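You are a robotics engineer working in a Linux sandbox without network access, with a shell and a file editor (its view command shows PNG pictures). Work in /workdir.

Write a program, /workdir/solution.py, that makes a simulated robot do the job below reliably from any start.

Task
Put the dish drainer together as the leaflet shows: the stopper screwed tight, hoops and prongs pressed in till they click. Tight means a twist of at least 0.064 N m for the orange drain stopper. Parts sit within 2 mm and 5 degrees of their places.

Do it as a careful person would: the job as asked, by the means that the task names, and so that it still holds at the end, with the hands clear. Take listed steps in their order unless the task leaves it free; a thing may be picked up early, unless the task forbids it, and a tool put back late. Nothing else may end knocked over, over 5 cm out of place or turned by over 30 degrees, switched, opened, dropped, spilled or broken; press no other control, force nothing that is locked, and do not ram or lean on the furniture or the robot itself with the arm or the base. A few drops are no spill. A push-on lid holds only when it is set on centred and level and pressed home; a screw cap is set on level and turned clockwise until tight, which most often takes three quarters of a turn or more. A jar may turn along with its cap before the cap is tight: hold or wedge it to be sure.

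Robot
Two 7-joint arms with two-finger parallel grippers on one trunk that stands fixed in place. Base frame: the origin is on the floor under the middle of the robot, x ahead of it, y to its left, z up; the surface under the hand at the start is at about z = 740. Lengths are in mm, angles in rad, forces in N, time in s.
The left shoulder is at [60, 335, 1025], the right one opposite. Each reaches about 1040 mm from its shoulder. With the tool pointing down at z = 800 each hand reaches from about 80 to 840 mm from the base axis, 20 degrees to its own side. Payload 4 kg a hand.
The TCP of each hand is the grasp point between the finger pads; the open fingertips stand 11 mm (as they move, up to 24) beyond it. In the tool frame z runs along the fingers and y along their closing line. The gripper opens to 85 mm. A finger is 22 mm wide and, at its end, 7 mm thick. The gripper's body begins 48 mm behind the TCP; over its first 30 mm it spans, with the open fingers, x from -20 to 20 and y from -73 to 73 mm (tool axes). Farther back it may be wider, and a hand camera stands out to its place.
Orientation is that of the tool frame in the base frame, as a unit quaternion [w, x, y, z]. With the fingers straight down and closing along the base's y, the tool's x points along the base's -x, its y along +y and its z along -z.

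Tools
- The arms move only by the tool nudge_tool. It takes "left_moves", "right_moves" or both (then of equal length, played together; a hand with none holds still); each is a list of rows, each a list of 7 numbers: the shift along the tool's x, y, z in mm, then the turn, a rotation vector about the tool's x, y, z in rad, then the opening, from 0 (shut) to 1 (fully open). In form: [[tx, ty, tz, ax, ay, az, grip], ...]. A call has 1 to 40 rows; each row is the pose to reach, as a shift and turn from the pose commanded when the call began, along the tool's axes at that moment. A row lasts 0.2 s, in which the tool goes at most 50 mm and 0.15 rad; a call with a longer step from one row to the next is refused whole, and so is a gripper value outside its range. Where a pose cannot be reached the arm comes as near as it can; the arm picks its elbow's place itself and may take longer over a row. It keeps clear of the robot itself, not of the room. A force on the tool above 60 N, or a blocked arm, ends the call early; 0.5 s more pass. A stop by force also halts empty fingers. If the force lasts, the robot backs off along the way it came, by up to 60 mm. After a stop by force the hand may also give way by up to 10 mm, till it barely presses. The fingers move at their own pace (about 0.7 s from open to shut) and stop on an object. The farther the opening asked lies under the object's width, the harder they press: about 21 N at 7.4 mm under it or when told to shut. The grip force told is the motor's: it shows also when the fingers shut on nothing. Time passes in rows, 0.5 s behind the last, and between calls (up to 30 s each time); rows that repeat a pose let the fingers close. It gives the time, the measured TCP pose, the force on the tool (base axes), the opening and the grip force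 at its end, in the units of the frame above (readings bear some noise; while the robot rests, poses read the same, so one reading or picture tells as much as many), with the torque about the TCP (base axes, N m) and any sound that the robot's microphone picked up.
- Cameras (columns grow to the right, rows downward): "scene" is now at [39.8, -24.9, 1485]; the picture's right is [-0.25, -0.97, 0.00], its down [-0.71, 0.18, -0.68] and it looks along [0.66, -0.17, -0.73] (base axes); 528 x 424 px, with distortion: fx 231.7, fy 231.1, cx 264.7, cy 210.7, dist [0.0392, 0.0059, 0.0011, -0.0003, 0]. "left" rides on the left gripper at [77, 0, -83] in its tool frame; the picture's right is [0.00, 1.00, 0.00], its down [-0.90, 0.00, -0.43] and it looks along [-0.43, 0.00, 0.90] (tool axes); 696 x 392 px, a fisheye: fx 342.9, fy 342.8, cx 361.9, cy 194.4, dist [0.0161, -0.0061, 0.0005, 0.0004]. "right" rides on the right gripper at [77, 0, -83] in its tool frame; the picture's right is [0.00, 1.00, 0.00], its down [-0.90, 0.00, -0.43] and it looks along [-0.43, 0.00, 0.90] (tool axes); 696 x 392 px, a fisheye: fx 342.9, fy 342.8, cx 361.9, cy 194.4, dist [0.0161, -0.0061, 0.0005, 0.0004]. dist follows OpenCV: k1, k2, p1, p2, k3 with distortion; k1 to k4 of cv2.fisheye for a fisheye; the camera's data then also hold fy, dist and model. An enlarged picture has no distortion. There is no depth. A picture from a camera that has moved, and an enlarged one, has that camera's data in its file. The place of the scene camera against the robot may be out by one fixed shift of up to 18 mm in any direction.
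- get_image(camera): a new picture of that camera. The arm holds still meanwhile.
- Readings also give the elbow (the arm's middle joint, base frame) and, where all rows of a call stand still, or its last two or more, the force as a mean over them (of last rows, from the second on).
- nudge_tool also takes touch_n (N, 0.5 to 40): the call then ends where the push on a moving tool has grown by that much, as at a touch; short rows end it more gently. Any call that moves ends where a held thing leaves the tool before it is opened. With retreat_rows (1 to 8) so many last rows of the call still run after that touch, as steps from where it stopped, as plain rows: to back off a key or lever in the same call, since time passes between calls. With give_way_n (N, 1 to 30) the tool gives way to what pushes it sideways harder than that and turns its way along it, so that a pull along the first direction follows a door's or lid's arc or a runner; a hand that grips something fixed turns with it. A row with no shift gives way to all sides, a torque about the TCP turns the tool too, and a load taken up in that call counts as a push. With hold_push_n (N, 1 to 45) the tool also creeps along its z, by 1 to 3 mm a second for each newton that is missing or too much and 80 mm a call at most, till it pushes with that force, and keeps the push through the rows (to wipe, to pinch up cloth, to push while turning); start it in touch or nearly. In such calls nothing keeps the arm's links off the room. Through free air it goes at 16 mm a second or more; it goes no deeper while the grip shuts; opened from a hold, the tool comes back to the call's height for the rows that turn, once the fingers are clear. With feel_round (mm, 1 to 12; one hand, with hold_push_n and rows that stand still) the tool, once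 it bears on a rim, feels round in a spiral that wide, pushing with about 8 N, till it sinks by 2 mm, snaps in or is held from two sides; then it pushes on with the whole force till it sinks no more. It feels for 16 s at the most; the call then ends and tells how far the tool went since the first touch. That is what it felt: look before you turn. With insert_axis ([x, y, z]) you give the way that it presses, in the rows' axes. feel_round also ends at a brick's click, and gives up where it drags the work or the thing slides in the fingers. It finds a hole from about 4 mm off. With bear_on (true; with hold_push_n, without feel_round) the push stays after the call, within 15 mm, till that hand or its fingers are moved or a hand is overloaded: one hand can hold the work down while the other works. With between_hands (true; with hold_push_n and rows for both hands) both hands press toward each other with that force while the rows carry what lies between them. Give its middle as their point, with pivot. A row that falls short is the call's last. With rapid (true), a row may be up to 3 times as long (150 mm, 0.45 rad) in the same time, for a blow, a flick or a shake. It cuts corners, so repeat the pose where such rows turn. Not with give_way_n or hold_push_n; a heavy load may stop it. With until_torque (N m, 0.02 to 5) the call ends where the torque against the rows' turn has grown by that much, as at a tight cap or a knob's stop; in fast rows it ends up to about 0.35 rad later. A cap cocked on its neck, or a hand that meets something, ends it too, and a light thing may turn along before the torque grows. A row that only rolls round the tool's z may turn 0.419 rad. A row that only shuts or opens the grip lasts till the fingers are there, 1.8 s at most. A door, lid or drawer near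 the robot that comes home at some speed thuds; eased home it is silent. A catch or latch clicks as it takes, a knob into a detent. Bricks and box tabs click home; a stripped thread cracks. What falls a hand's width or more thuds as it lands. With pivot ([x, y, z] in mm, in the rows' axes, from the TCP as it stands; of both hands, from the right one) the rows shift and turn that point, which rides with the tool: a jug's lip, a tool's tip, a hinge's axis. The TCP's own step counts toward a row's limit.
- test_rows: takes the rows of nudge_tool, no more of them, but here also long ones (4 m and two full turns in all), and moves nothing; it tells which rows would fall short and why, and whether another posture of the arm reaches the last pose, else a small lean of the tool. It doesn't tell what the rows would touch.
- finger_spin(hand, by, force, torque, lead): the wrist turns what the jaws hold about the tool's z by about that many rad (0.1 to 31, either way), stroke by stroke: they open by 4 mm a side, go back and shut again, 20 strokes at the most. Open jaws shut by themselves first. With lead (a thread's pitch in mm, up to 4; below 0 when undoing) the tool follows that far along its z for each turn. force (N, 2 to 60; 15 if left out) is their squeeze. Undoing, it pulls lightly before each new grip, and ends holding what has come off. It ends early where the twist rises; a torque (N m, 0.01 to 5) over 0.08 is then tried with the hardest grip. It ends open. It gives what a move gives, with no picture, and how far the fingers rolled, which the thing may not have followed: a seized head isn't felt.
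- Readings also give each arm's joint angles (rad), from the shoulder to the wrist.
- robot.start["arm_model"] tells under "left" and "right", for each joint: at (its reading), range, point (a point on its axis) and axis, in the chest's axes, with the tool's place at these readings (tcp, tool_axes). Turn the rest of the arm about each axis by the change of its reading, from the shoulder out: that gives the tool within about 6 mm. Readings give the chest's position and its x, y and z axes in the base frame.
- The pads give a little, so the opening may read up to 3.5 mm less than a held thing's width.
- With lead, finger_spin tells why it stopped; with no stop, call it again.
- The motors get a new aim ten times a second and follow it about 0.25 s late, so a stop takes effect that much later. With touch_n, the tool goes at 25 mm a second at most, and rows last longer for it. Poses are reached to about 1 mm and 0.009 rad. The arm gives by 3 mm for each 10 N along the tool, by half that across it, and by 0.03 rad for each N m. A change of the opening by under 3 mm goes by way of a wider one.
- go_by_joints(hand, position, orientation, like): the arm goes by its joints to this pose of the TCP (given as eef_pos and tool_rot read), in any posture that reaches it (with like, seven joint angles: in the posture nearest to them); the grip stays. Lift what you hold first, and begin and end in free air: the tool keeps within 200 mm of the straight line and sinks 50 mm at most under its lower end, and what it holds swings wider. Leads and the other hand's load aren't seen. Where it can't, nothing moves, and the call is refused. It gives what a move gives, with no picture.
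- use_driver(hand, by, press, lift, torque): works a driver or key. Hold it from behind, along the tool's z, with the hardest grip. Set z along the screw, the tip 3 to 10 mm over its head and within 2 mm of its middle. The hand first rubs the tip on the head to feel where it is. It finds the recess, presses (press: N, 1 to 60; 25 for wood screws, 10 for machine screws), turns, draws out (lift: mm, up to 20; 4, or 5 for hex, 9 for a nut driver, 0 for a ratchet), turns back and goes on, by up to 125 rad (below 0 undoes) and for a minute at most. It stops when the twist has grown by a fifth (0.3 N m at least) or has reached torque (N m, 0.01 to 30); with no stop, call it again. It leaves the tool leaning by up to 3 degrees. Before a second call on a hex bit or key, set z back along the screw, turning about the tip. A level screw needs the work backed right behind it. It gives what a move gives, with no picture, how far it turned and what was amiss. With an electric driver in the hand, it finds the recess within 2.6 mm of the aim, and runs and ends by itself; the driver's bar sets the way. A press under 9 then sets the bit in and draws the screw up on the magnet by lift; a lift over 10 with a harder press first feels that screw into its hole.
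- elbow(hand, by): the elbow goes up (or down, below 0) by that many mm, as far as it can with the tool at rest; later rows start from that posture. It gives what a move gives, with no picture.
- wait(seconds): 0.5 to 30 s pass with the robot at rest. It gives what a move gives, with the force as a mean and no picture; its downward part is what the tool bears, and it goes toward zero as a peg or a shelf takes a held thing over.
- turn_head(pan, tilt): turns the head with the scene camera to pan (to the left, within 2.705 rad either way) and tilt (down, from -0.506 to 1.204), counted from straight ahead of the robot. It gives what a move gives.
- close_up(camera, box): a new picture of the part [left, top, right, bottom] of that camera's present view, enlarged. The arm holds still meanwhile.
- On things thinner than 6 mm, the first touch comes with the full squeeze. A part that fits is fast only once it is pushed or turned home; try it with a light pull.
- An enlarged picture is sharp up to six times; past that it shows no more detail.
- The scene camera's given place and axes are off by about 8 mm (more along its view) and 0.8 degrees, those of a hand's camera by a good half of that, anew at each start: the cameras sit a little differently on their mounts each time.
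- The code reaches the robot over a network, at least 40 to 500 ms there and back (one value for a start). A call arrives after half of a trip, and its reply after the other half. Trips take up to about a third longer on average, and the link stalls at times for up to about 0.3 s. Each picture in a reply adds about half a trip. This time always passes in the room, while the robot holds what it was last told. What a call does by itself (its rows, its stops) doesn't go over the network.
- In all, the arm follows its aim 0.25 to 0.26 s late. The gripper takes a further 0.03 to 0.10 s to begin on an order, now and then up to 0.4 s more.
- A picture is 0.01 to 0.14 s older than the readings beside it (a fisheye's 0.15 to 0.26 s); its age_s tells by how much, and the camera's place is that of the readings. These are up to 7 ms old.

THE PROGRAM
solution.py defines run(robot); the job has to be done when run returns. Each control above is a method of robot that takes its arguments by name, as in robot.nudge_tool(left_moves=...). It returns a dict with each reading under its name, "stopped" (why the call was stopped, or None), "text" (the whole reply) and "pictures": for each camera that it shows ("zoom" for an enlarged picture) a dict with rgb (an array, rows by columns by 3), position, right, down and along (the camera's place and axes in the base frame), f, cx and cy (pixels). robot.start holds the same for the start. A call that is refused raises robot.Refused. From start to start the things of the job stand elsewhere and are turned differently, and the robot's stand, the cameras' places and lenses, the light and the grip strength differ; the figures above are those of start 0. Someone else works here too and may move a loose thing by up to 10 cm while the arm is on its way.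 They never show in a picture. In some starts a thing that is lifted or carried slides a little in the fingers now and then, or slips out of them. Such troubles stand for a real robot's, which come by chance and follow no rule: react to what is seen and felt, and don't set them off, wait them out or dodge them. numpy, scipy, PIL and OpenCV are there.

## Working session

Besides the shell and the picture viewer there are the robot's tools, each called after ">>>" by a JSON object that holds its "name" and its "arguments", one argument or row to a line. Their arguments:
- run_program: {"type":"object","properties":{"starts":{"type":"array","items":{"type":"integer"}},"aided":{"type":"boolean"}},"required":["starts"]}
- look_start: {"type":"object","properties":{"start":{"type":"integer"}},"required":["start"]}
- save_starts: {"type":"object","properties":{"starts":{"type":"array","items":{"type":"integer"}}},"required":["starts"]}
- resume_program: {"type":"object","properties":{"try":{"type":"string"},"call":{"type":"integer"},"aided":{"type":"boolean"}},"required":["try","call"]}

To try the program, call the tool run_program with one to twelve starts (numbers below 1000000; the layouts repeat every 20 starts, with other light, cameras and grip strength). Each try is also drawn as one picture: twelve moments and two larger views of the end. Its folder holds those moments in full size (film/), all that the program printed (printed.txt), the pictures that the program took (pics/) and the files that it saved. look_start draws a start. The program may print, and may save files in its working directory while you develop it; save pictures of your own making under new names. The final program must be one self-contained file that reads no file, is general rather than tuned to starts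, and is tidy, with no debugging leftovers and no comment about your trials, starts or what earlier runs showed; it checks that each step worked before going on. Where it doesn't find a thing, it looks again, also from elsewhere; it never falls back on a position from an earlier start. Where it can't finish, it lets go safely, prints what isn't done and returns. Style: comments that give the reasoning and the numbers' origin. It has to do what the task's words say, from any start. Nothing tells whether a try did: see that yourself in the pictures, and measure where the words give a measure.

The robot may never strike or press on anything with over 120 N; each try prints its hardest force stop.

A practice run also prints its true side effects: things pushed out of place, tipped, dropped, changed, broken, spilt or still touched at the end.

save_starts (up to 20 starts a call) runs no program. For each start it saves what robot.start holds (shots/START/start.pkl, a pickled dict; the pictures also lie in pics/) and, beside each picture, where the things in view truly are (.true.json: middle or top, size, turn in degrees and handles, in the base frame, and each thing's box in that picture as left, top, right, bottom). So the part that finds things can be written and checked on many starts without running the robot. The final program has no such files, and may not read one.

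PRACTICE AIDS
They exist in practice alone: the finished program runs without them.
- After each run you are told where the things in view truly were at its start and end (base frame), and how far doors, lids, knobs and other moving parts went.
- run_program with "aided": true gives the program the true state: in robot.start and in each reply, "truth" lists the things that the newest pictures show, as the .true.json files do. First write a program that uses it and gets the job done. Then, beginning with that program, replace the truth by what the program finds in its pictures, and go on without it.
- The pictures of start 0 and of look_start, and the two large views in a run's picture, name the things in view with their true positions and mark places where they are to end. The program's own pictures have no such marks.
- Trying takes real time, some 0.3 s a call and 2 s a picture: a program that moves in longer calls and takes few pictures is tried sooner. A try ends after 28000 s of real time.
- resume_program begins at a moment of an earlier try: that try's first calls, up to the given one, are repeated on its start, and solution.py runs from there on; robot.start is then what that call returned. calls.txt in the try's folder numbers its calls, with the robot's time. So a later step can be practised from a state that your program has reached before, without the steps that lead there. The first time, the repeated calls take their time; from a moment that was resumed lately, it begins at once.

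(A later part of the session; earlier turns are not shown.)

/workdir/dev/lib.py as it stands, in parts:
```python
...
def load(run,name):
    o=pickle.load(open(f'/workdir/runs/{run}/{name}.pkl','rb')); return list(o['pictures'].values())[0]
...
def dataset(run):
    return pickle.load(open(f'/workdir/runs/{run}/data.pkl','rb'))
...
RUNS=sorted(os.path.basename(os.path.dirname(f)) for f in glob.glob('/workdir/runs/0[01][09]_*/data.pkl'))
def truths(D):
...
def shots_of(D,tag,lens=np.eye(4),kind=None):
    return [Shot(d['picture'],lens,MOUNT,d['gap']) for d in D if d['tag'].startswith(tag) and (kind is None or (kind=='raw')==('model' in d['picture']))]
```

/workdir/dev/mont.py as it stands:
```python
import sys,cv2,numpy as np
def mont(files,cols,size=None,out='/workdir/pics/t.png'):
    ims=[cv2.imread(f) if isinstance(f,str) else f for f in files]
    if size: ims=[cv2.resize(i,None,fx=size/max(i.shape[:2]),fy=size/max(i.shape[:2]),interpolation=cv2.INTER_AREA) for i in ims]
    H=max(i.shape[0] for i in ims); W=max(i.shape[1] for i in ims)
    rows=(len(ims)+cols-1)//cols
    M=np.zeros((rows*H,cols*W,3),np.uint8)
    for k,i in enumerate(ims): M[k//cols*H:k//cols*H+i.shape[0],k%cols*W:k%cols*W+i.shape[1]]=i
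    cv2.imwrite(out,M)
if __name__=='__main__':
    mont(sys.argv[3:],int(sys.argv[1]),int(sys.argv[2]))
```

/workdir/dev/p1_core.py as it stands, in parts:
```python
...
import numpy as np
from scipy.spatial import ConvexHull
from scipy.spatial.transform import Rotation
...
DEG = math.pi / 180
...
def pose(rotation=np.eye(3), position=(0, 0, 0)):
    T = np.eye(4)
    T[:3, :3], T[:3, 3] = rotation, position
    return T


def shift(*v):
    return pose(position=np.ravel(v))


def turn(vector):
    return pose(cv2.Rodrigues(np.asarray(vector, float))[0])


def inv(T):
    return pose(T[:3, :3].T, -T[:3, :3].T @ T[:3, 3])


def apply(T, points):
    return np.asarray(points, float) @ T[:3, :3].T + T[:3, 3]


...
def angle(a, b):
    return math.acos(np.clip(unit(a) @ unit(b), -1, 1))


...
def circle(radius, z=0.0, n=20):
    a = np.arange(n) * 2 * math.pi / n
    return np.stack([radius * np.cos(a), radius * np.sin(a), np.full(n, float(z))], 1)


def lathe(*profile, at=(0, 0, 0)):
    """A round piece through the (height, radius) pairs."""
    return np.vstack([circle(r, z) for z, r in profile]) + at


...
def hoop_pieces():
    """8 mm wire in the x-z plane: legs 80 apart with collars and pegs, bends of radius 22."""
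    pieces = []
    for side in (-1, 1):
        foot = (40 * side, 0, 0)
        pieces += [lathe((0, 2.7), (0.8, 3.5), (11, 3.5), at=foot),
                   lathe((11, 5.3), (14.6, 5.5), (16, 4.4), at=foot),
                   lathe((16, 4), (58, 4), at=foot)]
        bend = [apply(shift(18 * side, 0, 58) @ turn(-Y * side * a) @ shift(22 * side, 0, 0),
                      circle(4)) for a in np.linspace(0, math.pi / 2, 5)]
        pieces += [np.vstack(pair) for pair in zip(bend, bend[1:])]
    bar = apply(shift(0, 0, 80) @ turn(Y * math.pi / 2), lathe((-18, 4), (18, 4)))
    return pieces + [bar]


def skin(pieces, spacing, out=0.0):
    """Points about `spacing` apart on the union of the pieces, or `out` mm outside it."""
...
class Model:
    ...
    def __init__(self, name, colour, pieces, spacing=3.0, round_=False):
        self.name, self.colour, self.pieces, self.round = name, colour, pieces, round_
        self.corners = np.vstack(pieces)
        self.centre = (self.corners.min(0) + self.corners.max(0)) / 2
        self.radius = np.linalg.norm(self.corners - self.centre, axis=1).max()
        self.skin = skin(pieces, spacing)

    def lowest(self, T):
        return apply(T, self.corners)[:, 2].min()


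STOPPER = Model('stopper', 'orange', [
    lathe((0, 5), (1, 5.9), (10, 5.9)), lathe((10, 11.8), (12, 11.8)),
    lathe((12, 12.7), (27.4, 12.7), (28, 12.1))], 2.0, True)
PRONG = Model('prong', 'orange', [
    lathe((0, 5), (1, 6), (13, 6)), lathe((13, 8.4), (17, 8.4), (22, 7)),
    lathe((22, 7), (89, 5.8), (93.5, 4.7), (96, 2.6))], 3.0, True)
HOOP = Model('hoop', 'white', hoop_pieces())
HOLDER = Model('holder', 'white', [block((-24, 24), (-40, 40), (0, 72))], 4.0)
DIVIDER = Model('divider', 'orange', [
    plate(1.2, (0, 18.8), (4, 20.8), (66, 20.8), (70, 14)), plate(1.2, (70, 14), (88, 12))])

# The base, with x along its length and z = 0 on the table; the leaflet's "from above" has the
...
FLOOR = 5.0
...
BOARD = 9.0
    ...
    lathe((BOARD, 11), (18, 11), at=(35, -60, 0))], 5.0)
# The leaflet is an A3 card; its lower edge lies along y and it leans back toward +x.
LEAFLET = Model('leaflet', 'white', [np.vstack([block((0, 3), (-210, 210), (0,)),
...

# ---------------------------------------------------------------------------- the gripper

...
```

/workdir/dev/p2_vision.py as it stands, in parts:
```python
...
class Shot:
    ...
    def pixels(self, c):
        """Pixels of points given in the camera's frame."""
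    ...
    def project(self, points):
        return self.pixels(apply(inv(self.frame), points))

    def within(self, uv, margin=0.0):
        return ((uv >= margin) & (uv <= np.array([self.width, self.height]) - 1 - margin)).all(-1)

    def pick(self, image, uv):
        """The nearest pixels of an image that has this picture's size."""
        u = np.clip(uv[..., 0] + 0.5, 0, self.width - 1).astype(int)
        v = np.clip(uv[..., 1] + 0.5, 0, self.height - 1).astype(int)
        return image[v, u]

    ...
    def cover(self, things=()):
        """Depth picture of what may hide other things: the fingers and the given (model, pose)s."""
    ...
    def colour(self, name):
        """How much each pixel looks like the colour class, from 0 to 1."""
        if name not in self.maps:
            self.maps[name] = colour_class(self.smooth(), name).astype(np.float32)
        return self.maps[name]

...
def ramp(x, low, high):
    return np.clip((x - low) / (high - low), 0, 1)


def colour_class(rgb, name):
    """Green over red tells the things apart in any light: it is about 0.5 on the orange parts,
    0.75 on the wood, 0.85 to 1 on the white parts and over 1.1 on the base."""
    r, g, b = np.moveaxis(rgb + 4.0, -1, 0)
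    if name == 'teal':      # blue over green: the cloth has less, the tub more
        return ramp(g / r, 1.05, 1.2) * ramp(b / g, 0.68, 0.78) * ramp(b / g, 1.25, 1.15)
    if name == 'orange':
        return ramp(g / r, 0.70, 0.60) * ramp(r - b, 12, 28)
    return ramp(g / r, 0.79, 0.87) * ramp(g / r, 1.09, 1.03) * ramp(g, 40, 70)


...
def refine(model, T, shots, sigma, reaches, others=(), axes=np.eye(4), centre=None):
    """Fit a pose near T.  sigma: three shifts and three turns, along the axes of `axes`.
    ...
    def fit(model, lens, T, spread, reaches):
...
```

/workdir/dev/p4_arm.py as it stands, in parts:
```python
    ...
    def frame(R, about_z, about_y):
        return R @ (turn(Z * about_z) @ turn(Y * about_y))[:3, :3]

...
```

View /workdir/pics/t.png

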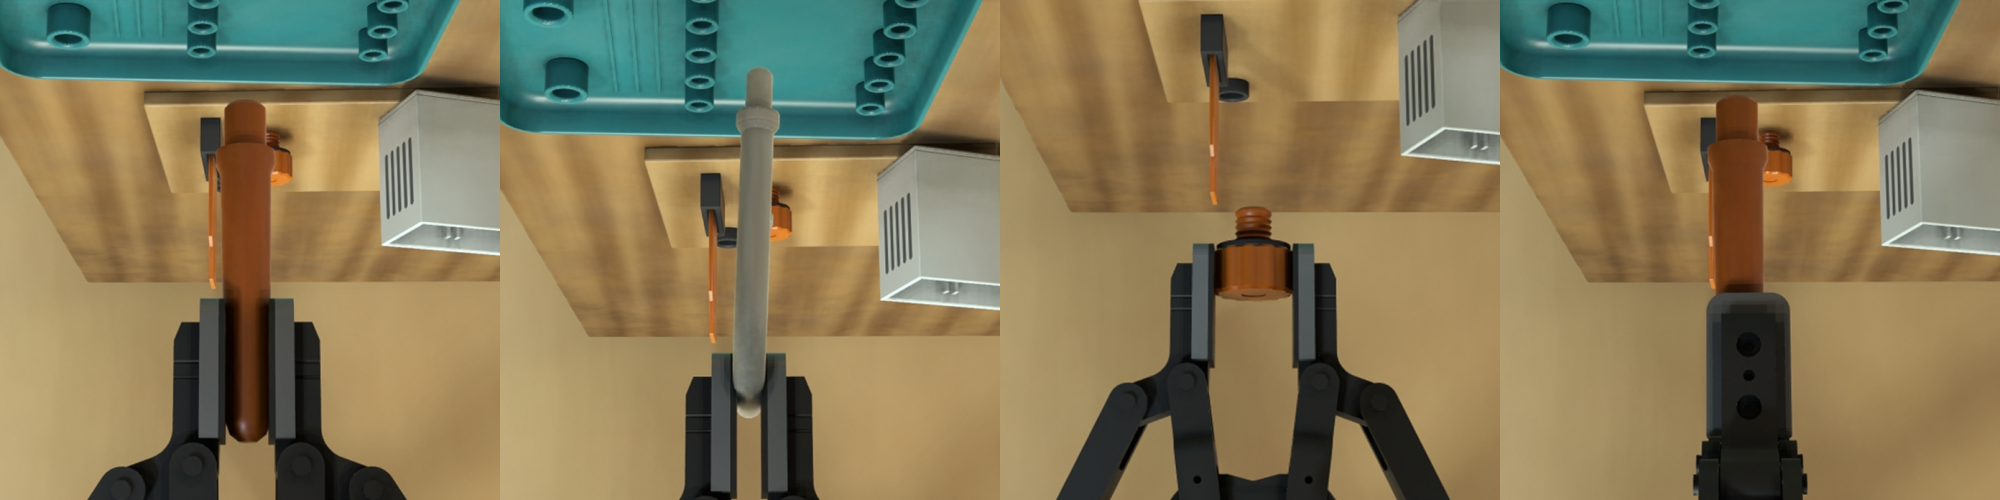

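```bash
cd /workdir/dev && python3 - <<'E'
s=open('p1_core.py').read()
s=s.replace("lathe((16, 4), (58, 4), at=foot)","lathe((16, 4.08), (58, 4.08), at=foot)").replace("circle(4)) for a","circle(4.08)) for a").replace("lathe((-18, 4), (18, 4))","lathe((-18, 4.08), (18, 4.08))")
s=s.replace("lathe((11, 5.3), (14.6, 5.5), (16, 4.4), at=foot)","lathe((11, 5.5), (14.6, 5.6), (16, 4.6), at=foot)")
s=s.replace("lathe((12, 12.7), (27.4, 12.7), (28, 12.1))","lathe((12, 12.55), (27.4, 12.55), (28, 12))")
s=s.replace("lathe((13, 8.4), (17, 8.4), (22, 7))","lathe((13, 8.55), (17, 8.6), (22, 7.2))").replace("lathe((22, 7), (89, 5.8), (93.5, 4.7), (96, 2.6))","lathe((22, 7.2), (89, 6.1), (93.5, 4.8), (96, 2.6))")
s=s.replace('''        self.skin = skin(pieces, spacing)

    def lowest(self, T):
        return apply(T, self.corners)[:, 2].min()
''','''        self.skin = skin(pieces, spacing)
        # The turns about z that leave a part as it is.
        self.turns = [turn(Z * a) for a in np.arange(0, 360, 15 if round_ else 180) * DEG]

    def lowest(self, T):
        return apply(T, self.corners)[:, 2].min()

    def alike(self, T, near):
        """Of the poses that are the same as T, the one that is turned least from `near`."""
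        M = inv(T) @ near
        a = math.atan2(M[1, 0] - M[0, 1], M[0, 0] + M[1, 1])
        return T @ turn(Z * (a if self.round else round(a / math.pi) * math.pi))

    def apart(self, A, B):
        """How far any point moves from pose A to pose B."""
        return np.linalg.norm(apply(self.alike(A, B) - B, self.corners), axis=1).max()
''')
a=s.index("# The leaflet is an A3 card"); b=s.index("# ---------------------------------------------------------------------------- the gripper")
s=s[:a]+"\n\n"+s[b:]
open('p1_core.py','w').write(s)
s=open('p2_vision.py').read()
s=s.replace("""    return ramp(g / r, 0.79, 0.87)""","""    if name == 'wood':
        return ramp(g / r, 0.6, 0.66) * ramp(g / r, 0.9, 0.85) * ramp(g, 40, 60)
    if name == 'black':
        return ramp(r, 110, 70)
    return ramp(g / r, 0.79, 0.87)""")
open('p2_vision.py','w').write(s)
E
cat > p3_find.py <<'E'


# ---------------------------------------------------------------------------- finding the parts

VOXEL = 4.0
REST_HEIGHTS = (0.0, FLOOR, BOARD)      # a part stands or lies on the table, in the base or on a board
UPRIGHT, ON_EDGE, FLAT_ON, INVERTED = (turn(v * math.pi / 2) for v in (0 * X, X, Y, 2 * X))


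def evidence(shots, colour, points, known=()):
    """How much all the views that see each point agree on its colour, from 0 to 1."""
    total, count = np.zeros(len(points)), np.zeros(len(points))
    for s in shots:
        c = apply(inv(s.frame), points)
        uv = s.pixels(c)
        seen = (c[:, 2] > 30) & s.within(uv) & (s.pick(s.cover(known), uv) > 1e5)
        image = s.colour(colour)
        if colour != 'wood':    # thin parts must not fall between the voxels
            image = cv2.dilate(image, np.ones((3, 3), np.uint8))
        total += seen * np.log(0.03 + 0.97 * s.pick(image, uv))
        count += seen
    return np.exp(total / np.maximum(count, 1)) * np.minimum(count / 2, 1)


def guesses(model, shots, low, high, known):
    """Poses at which the model's colour is found on it but not round it, the likeliest first.

    Random poses through coloured voxels are scored, and the better ones are bred."""
    axes = [np.arange(a, b, VOXEL) for a, b in zip(low, high)]
    grid = np.stack(np.meshgrid(*axes, indexing='ij'), -1)
    volume = evidence(shots, model.colour, grid.reshape(-1, 3), known).reshape(grid.shape[:3])
    random = np.random.default_rng(0)
    inside = random.choice(skin(model.pieces, 4.0, -1.0), 60)
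    probes = np.vstack([inside, random.choice(skin(model.pieces, 6.0, 9.0), 60)]) - model.centre
    weights = np.r_[np.ones(60), -np.ones(60)] / 60
    hull = model.corners[ConvexHull(model.corners).vertices] - model.centre

    def score(R, p):
        at = np.rint((probes @ R.transpose(0, 2, 1) + (p - low)[:, None]) / VOXEL).astype(int)
        value = volume.ravel()[np.ravel_multi_index(np.moveaxis(at, -1, 0), volume.shape, 'clip')]
        foot = (R[:, 2] @ hull.T).min(1) + p[:, 2] - low[2]
        return value @ weights - ramp(foot, -2, -12) - 0.5 * ramp(foot, 25, 60)     # neither sunk nor afloat

    # Wide patches of the colour, like the leaflet or the floor, get few tries.
    chance = (ramp(volume, 0.4, 0.7) * ramp(uniform_filter(volume, 25, mode='nearest'), 0.7, 0.2)).ravel()
    if chance.sum() < 3:
        return []
    n = int(np.clip(chance.sum() * 15, 6000, 60000))
    rests = np.array([UPRIGHT, UPRIGHT, UPRIGHT, ON_EDGE, ON_EDGE, FLAT_ON, INVERTED])[:, :3, :3]
    R = Rotation.from_rotvec(np.outer(random.uniform(0, 2 * math.pi, n), Z)).as_matrix() @ random.choice(rests, n)
    any_way = np.arange(n) % 3 == 0
    R[any_way] = Rotation.random(any_way.sum(), random_state=0).as_matrix()
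    p = random.choice(grid.reshape(-1, 3), n, p=chance / chance.sum())
    p -= np.einsum('nij,nj->ni', R, random.choice(inside, n) - model.centre)
    resting = low[2] + random.choice(REST_HEIGHTS, n) - (R[:, 2] @ hull.T).min(1)
    p[:, 2] = np.where(any_way, p[:, 2], resting)
    value = np.concatenate([score(R[k:k + 5000], p[k:k + 5000]) for k in range(0, n, 5000)])
    for keep, spread in zip((1500, 1000, 700, 500, 400, 300, 300, 300), (5, 5, 4, 3, 3, 2, 1.5, 1)):
        best = np.argsort(-value)[:keep]
        R, p, value = R[best], p[best], value[best]
        for _ in range(10):
            turns = Rotation.from_rotvec(random.normal(0, 0.7 * spread / model.radius, (keep, 3)))
            R1, p1 = turns.as_matrix() @ R, p + random.normal(0, 0.6 * spread, (keep, 3))
            value1 = score(R1, p1)
            better = value1 > value
            R[better], p[better], value[better] = R1[better], p1[better], value1[better]
    found = []
    for k in np.argsort(-value):
        T = pose(R[k], p[k]) @ shift(-model.centre)
        if value[k] > 0.25 and all(model.apart(T, other) > 14 for other in found):
            found.append(T)
    return found


def sharpest(shots, point, count=4):
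    """The views that show the point in most detail."""
    showing = [s for s in shots if s.within(s.project(point), 15) and s.pick(s.cover(), s.project(point)) > 1e5]
    return sorted(showing, key=lambda s: np.linalg.norm(s.frame[:3, 3] - point) / s.f[0])[:count]


def find_parts(model, count, shots, low, high, known):
    """Up to `count` parts of this kind in a box of the room: the guesses whose edges fit."""
    fits = []
    for T in guesses(model, shots, low, high, known)[:8 + 2 * count]:
        turning = 3 / model.radius
        views = sharpest(shots, apply(T, model.centre))
        if len(views) > 1:
            fits.append(refine(model, T, views, (3, 3, 3, turning, turning, turning), (5, 3, 2, 1.5), known))
    found = []
    for T, share in sorted(fits, key=lambda fit: -fit[1]):
        if share > 0.45 and all(np.linalg.norm(apply(T - other, model.centre)) > 20 for other, _ in found):
            found.append((T, share))
    return found[:count]
E
sed -i 's/^from scipy.spatial import ConvexHull/from scipy.ndimage import uniform_filter\nfrom scipy.spatial import ConvexHull/' p1_core.py
cat > t10.py <<'E'
from lib import *
cal=pickle.load(open('cal.pkl','rb'))
NAMES={PRONG:('orange glass prong',4),DIVIDER:('orange cutlery divider',1),STOPPER:('orange drain stopper',1),HOLDER:('white cutlery holder',1),HOOP:('white plate hoop',6)}
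for run in (sys.argv[1:] or RUNS):
    D=dataset(run); L,B=cal[run]; TT=truths(D); S=shots_of(D,'sur',L)+shots_of(D,'over',L)+shots_of(D,'cal',L,'raw')
    known=[]; line=run
    for m,(n,k) in NAMES.items():
        c=B[:3,3]+((-30,330,0) if k>1 else (-60,-280,0)); h=np.array((230,230,0) if k>1 else (260,280,0))
        t=time.time(); F=find_parts(m,k,S,c-h,c+h+(0,0,116),known); t=time.time()-t
        known+=[(m,T) for T,_ in F]
        e=[min(np.linalg.norm(apply(T,m.centre)-x['centre']) for x in TT[n]) for T,_ in F]
        tilt=[angle(T[:3,2],Z)/DEG for T,_ in F]
        line+=f' | {m.name} {len(F)} '+(f'e{max(e):.1f} t{max(tilt):.0f}/{TT[n][0].get("tilt",0):.0f} q{min(q for _,q in F):.2f}' if F else '')+f' {t:.1f}s'
    print(line,flush=True)
E
python3 t10.py
```

```text
009_start0 | prong 4 e3.1 t3/0 q0.80 1.0s | divider 1 e4.5 t175/0 q0.63 1.1s | stopper 1 e0.8 t26/0 q0.52 1.0s | holder 1 e2.1 t7/7 q0.68 1.7s | hoop 6 e41.6 t8/0 q0.52 2.3s
009_start11 | prong 3 e4.9 t177/0 q0.51 1.0s | divider 1 e1.7 t0/0 q0.67 1.1s | stopper 1 e5.7 t50/0 q0.71 1.0s | holder 0  1.5s | hoop 3 e130.1 t10/0 q0.52 3.1s
009_start12 | prong 2 e1.5 t2/0 q0.82 0.9s | divider 1 e5.6 t11/0 q0.61 1.1s | stopper 1 e2.3 t68/65 q0.65 1.0s | holder 1 e2.3 t0/0 q0.75 1.5s | hoop 6 e1.7 t4/0 q0.64 2.2s
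009_start5 | prong 2 e2.6 t176/0 q0.51 0.9s | divider 1 e1.2 t1/0 q0.70 1.1s | stopper 1 e1.1 t80/90 q0.64 1.0s | holder 1 e1.3 t2/0 q0.80 1.4s | hoop 6 e1.7 t3/0 q0.64 2.2s
010_start101 | prong 3 e3.1 t3/0 q0.79 1.0s | divider 1 e2.6 t5/0 q0.61 1.0s | stopper 1 e1.3 t1/0 q0.84 1.0s | holder 0  1.4s | hoop 4 e4.1 t6/0 q0.64 2.4s
010_start103 | prong 3 e2.8 t7/0 q0.70 0.9s | divider 1 e4.9 t177/0 q0.53 1.0s | stopper 1 e3.4 t9/0 q0.67 0.9s | holder 1 e2.4 t1/0 q0.78 1.7s | hoop 6 e3.2 t3/0 q0.69 2.5s
010_start104 | prong 4 e6.2 t177/0 q0.63 1.0s | divider 1 e2.2 t4/0 q0.60 1.0s | stopper 1 e1.5 t3/0 q0.63 1.0s | holder 1 e2.8 t2/0 q0.70 1.5s | hoop 6 e2.1 t5/0 q0.63 2.4s
010_start108 | prong 3 e4.1 t3/0 q0.69 0.9s | divider 1 e5.2 t177/0 q0.53 1.0s | stopper 1 e10.0 t165/0 q0.76 1.0s | holder 1 e2.1 t8/8 q0.77 1.6s | hoop 6 e39.2 t175/0 q0.46 2.1s
010_start110 | prong 2 e2.8 t3/0 q0.84 1.0s | divider 0  1.1s | stopper 1 e1.1 t5/0 q0.88 1.1s | holder 1 e1.9 t12/13 q0.71 1.4s | hoop 6 e2.5 t6/0 q0.67 1.9s
010_start117 | prong 4 e7.9 t6/0 q0.72 1.0s | divider 1 e6.0 t167/0 q0.68 1.0s | stopper 1 e0.7 t62/0 q0.64 1.0s | holder 1 e1.2 t3/0 q0.57 1.6s | hoop 6 e3.0 t3/0 q0.60 2.0s
010_start118 | prong 3 e3.4 t2/0 q0.65 1.0s | divider 1 e6.6 t13/0 q0.65 1.1s | stopper 1 e2.5 t174/180 q0.76 1.1s | holder 0  1.6s | hoop 6 e1.9 t2/0 q0.71 1.9s
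010_start119 | prong 4 e5.0 t177/0 q0.61 0.9s | divider 1 e5.1 t8/0 q0.60 0.9s | stopper 1 e1.8 t13/0 q0.81 0.8s | holder 1 e1.4 t12/11 q0.81 1.4s | hoop 4 e1.6 t4/0 q0.71 2.2s
```

```bash
cd /workdir; ls; ls dev; wc -l dev/*.py
```

```text
dev
pics
runs
shots
solution.py
start0
truth.py
ba.pkl
ba.py
base0.py
cal.pkl
cal3.pkl
collect.py
lib.py
mont.py
off.py
p1_core.py
p2_vision.py
p3_find.py
p4_arm.py
poses.pkl
samples.pkl
t1.py
t10.py
t2.py
t3.py
t4.py
t5.py
t6.py
t7.py
t8.py
t9.py
   50 dev/ba.py
   84 dev/base0.py
   42 dev/collect.py
   30 dev/lib.py
   11 dev/mont.py
   18 dev/off.py
  237 dev/p1_core.py
  349 dev/p2_vision.py
   93 dev/p3_find.py
  181 dev/p4_arm.py
   12 dev/t1.py
   14 dev/t10.py
   17 dev/t2.py
   50 dev/t3.py
   21 dev/t4.py
    9 dev/t5.py
   16 dev/t6.py
   40 dev/t7.py
   18 dev/t8.py
   20 dev/t9.py
 1312 total
```

```bash
cd /workdir; cat dev/p1_core.py
```

```text
"""Put the dish drainer together in the leaflet's order: stopper, four prongs, six hoops,
cutlery holder, divider.

The right hand does all the work; the left one is parked.  Every thing is a small solid model
that is fitted to the edges in the hand camera's pictures.  The camera is first calibrated on
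the drainer base.  Each part is then looked at just before it is gripped, and again, together
with its socket, just before it goes in, so a thing that was moved or that slid in the fingers
is noticed.  Lengths are in mm, angles in rad, forces in N; a pose is a 4 x 4 matrix.
"""
import itertools
import math

import cv2
import numpy as np
from scipy.ndimage import uniform_filter
from scipy.spatial import ConvexHull
from scipy.spatial.transform import Rotation

# ---------------------------------------------------------------------------- poses

X, Y, Z = np.eye(3)
DEG = math.pi / 180


def unit(v):
    v = np.asarray(v, float)
    return v / np.maximum(np.linalg.norm(v, axis=-1, keepdims=True), 1e-9)


def pose(rotation=np.eye(3), position=(0, 0, 0)):
    T = np.eye(4)
    T[:3, :3], T[:3, 3] = rotation, position
    return T


def shift(*v):
    return pose(position=np.ravel(v))


def turn(vector):
    return pose(cv2.Rodrigues(np.asarray(vector, float))[0])


def inv(T):
    return pose(T[:3, :3].T, -T[:3, :3].T @ T[:3, 3])


def apply(T, points):
    return np.asarray(points, float) @ T[:3, :3].T + T[:3, 3]


def rotvec(T):
    return Rotation.from_matrix(T[:3, :3]).as_rotvec()


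def angle(a, b):
    return math.acos(np.clip(unit(a) @ unit(b), -1, 1))


def yaw_of(T):
    return math.atan2(T[1, 0], T[0, 0])


def nudged(T, step, centre=(0, 0, 0)):
    """T shifted by step[:3] and turned by step[3:6] about its own point `centre` (outer axes)."""
    c = apply(T, centre)
    return shift(c + step[:3]) @ turn(step[3:6]) @ shift(-c) @ T


def swing(a, b):
    """The least turn that takes direction a to direction b."""
    axis = np.cross(a, b)
    if np.linalg.norm(axis) < 1e-9:
        axis = np.cross(a, Y if abs(unit(a)[1]) < 0.9 else X)
    return turn(unit(axis) * angle(a, b))


# ---------------------------------------------------------------------------- solid models
# Overall sizes and the details were measured on enlarged pictures of the parts.  A model is a
# union of convex pieces, each given by its corners; z = 0 is the foot of the upright part.

def block(x, y, z):
    return np.array(list(itertools.product(x, y, z)), float)


def circle(radius, z=0.0, n=20):
    a = np.arange(n) * 2 * math.pi / n
    return np.stack([radius * np.cos(a), radius * np.sin(a), np.full(n, float(z))], 1)


def lathe(*profile, at=(0, 0, 0)):
    """A round piece through the (height, radius) pairs."""
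    return np.vstack([circle(r, z) for z, r in profile]) + at


def plate(half_thickness, *outline):
    """A flat piece in the x-z plane through the (height, half width) pairs."""
    return np.vstack([block((-w, w), (-half_thickness, half_thickness), (z,)) for z, w in outline])


def hoop_pieces():
    """8 mm wire in the x-z plane: legs 80 apart with collars and pegs, bends of radius 22."""
    pieces = []
    for side in (-1, 1):
        foot = (40 * side, 0, 0)
        pieces += [lathe((0, 2.7), (0.8, 3.5), (11, 3.5), at=foot),
                   lathe((11, 5.5), (14.6, 5.6), (16, 4.6), at=foot),
                   lathe((16, 4.08), (58, 4.08), at=foot)]
        bend = [apply(shift(18 * side, 0, 58) @ turn(-Y * side * a) @ shift(22 * side, 0, 0),
                      circle(4.08)) for a in np.linspace(0, math.pi / 2, 5)]
        pieces += [np.vstack(pair) for pair in zip(bend, bend[1:])]
    bar = apply(shift(0, 0, 80) @ turn(Y * math.pi / 2), lathe((-18, 4.08), (18, 4.08)))
    return pieces + [bar]


def skin(pieces, spacing, out=0.0):
    """Points about `spacing` apart on the union of the pieces, or `out` mm outside it."""
    hulls = [ConvexHull(p) for p in pieces]
    points = []
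    for hull in hulls:
        for corners, plane in zip(hull.points[hull.simplices], hull.equations):
            n = int(np.linalg.norm(corners - corners[[1, 2, 0]], axis=1).max() / spacing) + 1
            w = np.array([(i, j, n - i - j) for i in range(n + 1) for j in range(n + 1 - i)]) / n
            points.append(w @ corners + out * plane[:3])
    points = np.vstack(points)
    points = points[np.unique(np.floor(points / spacing), axis=0, return_index=True)[1]]
    for hull in hulls:
        height = (points @ hull.equations[:, :3].T + hull.equations[:, 3]).max(1)
        points = points[height > 0.7 * out - 0.3]
    return points


class Model:
    """A rigid thing: its name, the colour class that shows it and its convex pieces."""

    def __init__(self, name, colour, pieces, spacing=3.0, round_=False):
        self.name, self.colour, self.pieces, self.round = name, colour, pieces, round_
        self.corners = np.vstack(pieces)
        self.centre = (self.corners.min(0) + self.corners.max(0)) / 2
        self.radius = np.linalg.norm(self.corners - self.centre, axis=1).max()
        self.skin = skin(pieces, spacing)
        # The turns about z that leave a part as it is.
        self.turns = [turn(Z * a) for a in np.arange(0, 360, 15 if round_ else 180) * DEG]

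    def lowest(self, T):
        return apply(T, self.corners)[:, 2].min()

    def alike(self, T, near):
        """Of the poses that are the same as T, the one that is turned least from `near`."""
        M = inv(T) @ near
        a = math.atan2(M[1, 0] - M[0, 1], M[0, 0] + M[1, 1])
        return T @ turn(Z * (a if self.round else round(a / math.pi) * math.pi))

    def apart(self, A, B):
        """How far any point moves from pose A to pose B."""
        return np.linalg.norm(apply(self.alike(A, B) - B, self.corners), axis=1).max()


STOPPER = Model('stopper', 'orange', [
    lathe((0, 5), (1, 5.9), (10, 5.9)), lathe((10, 11.8), (12, 11.8)),
    lathe((12, 12.55), (27.4, 12.55), (28, 12))], 2.0, True)
PRONG = Model('prong', 'orange', [
    lathe((0, 5), (1, 6), (13, 6)), lathe((13, 8.55), (17, 8.6), (22, 7.2)),
    lathe((22, 7.2), (89, 6.1), (93.5, 4.8), (96, 2.6))], 3.0, True)
HOOP = Model('hoop', 'white', hoop_pieces())
HOLDER = Model('holder', 'white', [block((-24, 24), (-40, 40), (0, 72))], 4.0)
DIVIDER = Model('divider', 'orange', [
    plate(1.2, (0, 18.8), (4, 20.8), (66, 20.8), (70, 14)), plate(1.2, (70, 14), (88, 12))])

# The base, with x along its length and z = 0 on the table; the leaflet's "from above" has the
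# hoops on the left, the prongs at the top (+y) and the holder's seat on the right (+x).
FLOOR = 5.0
HOOP_SOCKETS = [(-125.0 + 26 * i, y) for i in range(6) for y in (5.0, -75.0)]
PRONG_SOCKETS = [(x, 65.0) for x in (-111.0, -37.0, 37.0, 111.0)]
DRAIN = (43.0, -45.0)
SEAT = (108.0, -35.0)
HOOP_TOP, PRONG_TOP, DRAIN_TOP, SEAT_TOP = 16.6, 18.6, 17.6, 18.0
# Each socket: its place, the height of its top, its outer radius and its bore's radius.
SOCKETS = ([(p, HOOP_TOP, 6.65, 3.72) for p in HOOP_SOCKETS]
           + [(p, PRONG_TOP, 9.67, 6.2) for p in PRONG_SOCKETS] + [(DRAIN, DRAIN_TOP, 11.85, 6.45)])
SEAT_INNER, SEAT_OUTER = (24.55, 40.6), (27.65, 43.65)


def walls(centre, inner, outer, top):
    """Four walls round a rectangle."""
    (a, b), (c, d) = inner, outer
    sides = [block((s * a, s * c), (-d, d), (0, top)) for s in (-1, 1)]
    sides += [block((-c, c), (s * b, s * d), (0, top)) for s in (-1, 1)]
    return [side + (*centre, 0) for side in sides]


BASE = Model('base', 'teal', [block((-150, 150), (-100, 100), (0, FLOOR))]
             + walls((0, 0), (146, 96), (150, 100), 22) + walls(SEAT, SEAT_INNER, SEAT_OUTER, SEAT_TOP)
             + [lathe((FLOOR, r), (top, r), at=(*p, 0)) for p, top, r, _ in SOCKETS], 4.0)

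# What else stands on the table.  The boards are 9 thick and carry the parts in black stands.
BOARD = 9.0
HOOP_STANDS = [(-105.0 + 42 * i, 36.0) for i in range(6)]
PRONG_STANDS = [(-90.0 + 60 * i, -60.0) for i in range(4)]
DIVIDER_STAND = (-35.0, -60.0)
HOOP_BOARD = Model('hoop board', None, [block((-130, 130), (-95, 95), (0, BOARD))] + [
    lathe((BOARD, 7), (21, 7), at=(x, y + leg, 0)) for x, y in HOOP_STANDS for leg in (-40, 40)] + [
    lathe((BOARD, 10), (21, 10), at=(*p, 0)) for p in PRONG_STANDS], 5.0)
FITTINGS_BOARD = Model('fittings board', None, [
    block((-80, 80), (-95, 95), (0, BOARD)), block((-26, 26), (-6, 6), (BOARD, 29)) + (*DIVIDER_STAND, 0),
    lathe((BOARD, 11), (18, 11), at=(35, -60, 0))], 5.0)


# ---------------------------------------------------------------------------- the gripper

FULL_OPENING = 85.0


def fingertip(gap):
    """How far the fingertips stand beyond the TCP: 11 when open, 24 when shut."""
    return 24.0 - 13.0 * (min(max(gap, 0.0), FULL_OPENING) / FULL_OPENING) ** 2.5


def finger_boxes(gap):
    """The pads, their backs and the knuckles, as (x, y, z) ranges in the tool frame."""
    g, tip = gap / 2, fingertip(gap)
    one = [((-11, 11), (g, g + 7), (tip - 38, tip)),
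           ((-8, 8), (g + 7, g + 14), (tip - 45, tip - 6.5)),
           ((-19, 19), (g, g + 34), (tip - 60, tip - 39))]
    return one + [(x, (-y[1], -y[0]), z) for x, y, z in one]


def hand_boxes(gap):
    """The whole hand as boxes, measured on side views of it."""
    w = 58 + 0.22 * gap
    return np.array(finger_boxes(gap) + [
        ((-20, 20), (-w, w), (-100, -48)),           # palm and linkage
        ((-39, 39), (-39, 39), (-150, -97)),         # motor housing
        ((-48, 48), (-55, 55), (-360, -150)),        # wrist
        ((38, 100), (-14, 14), (-126, -84)),         # camera on its stalk
        ((-56, -30), (-25, 25), (-123, -84)),        # box opposite the camera
        ((30, 81), (-48, 48), (-172, -135))], float)  # the wrist's sensor head
```

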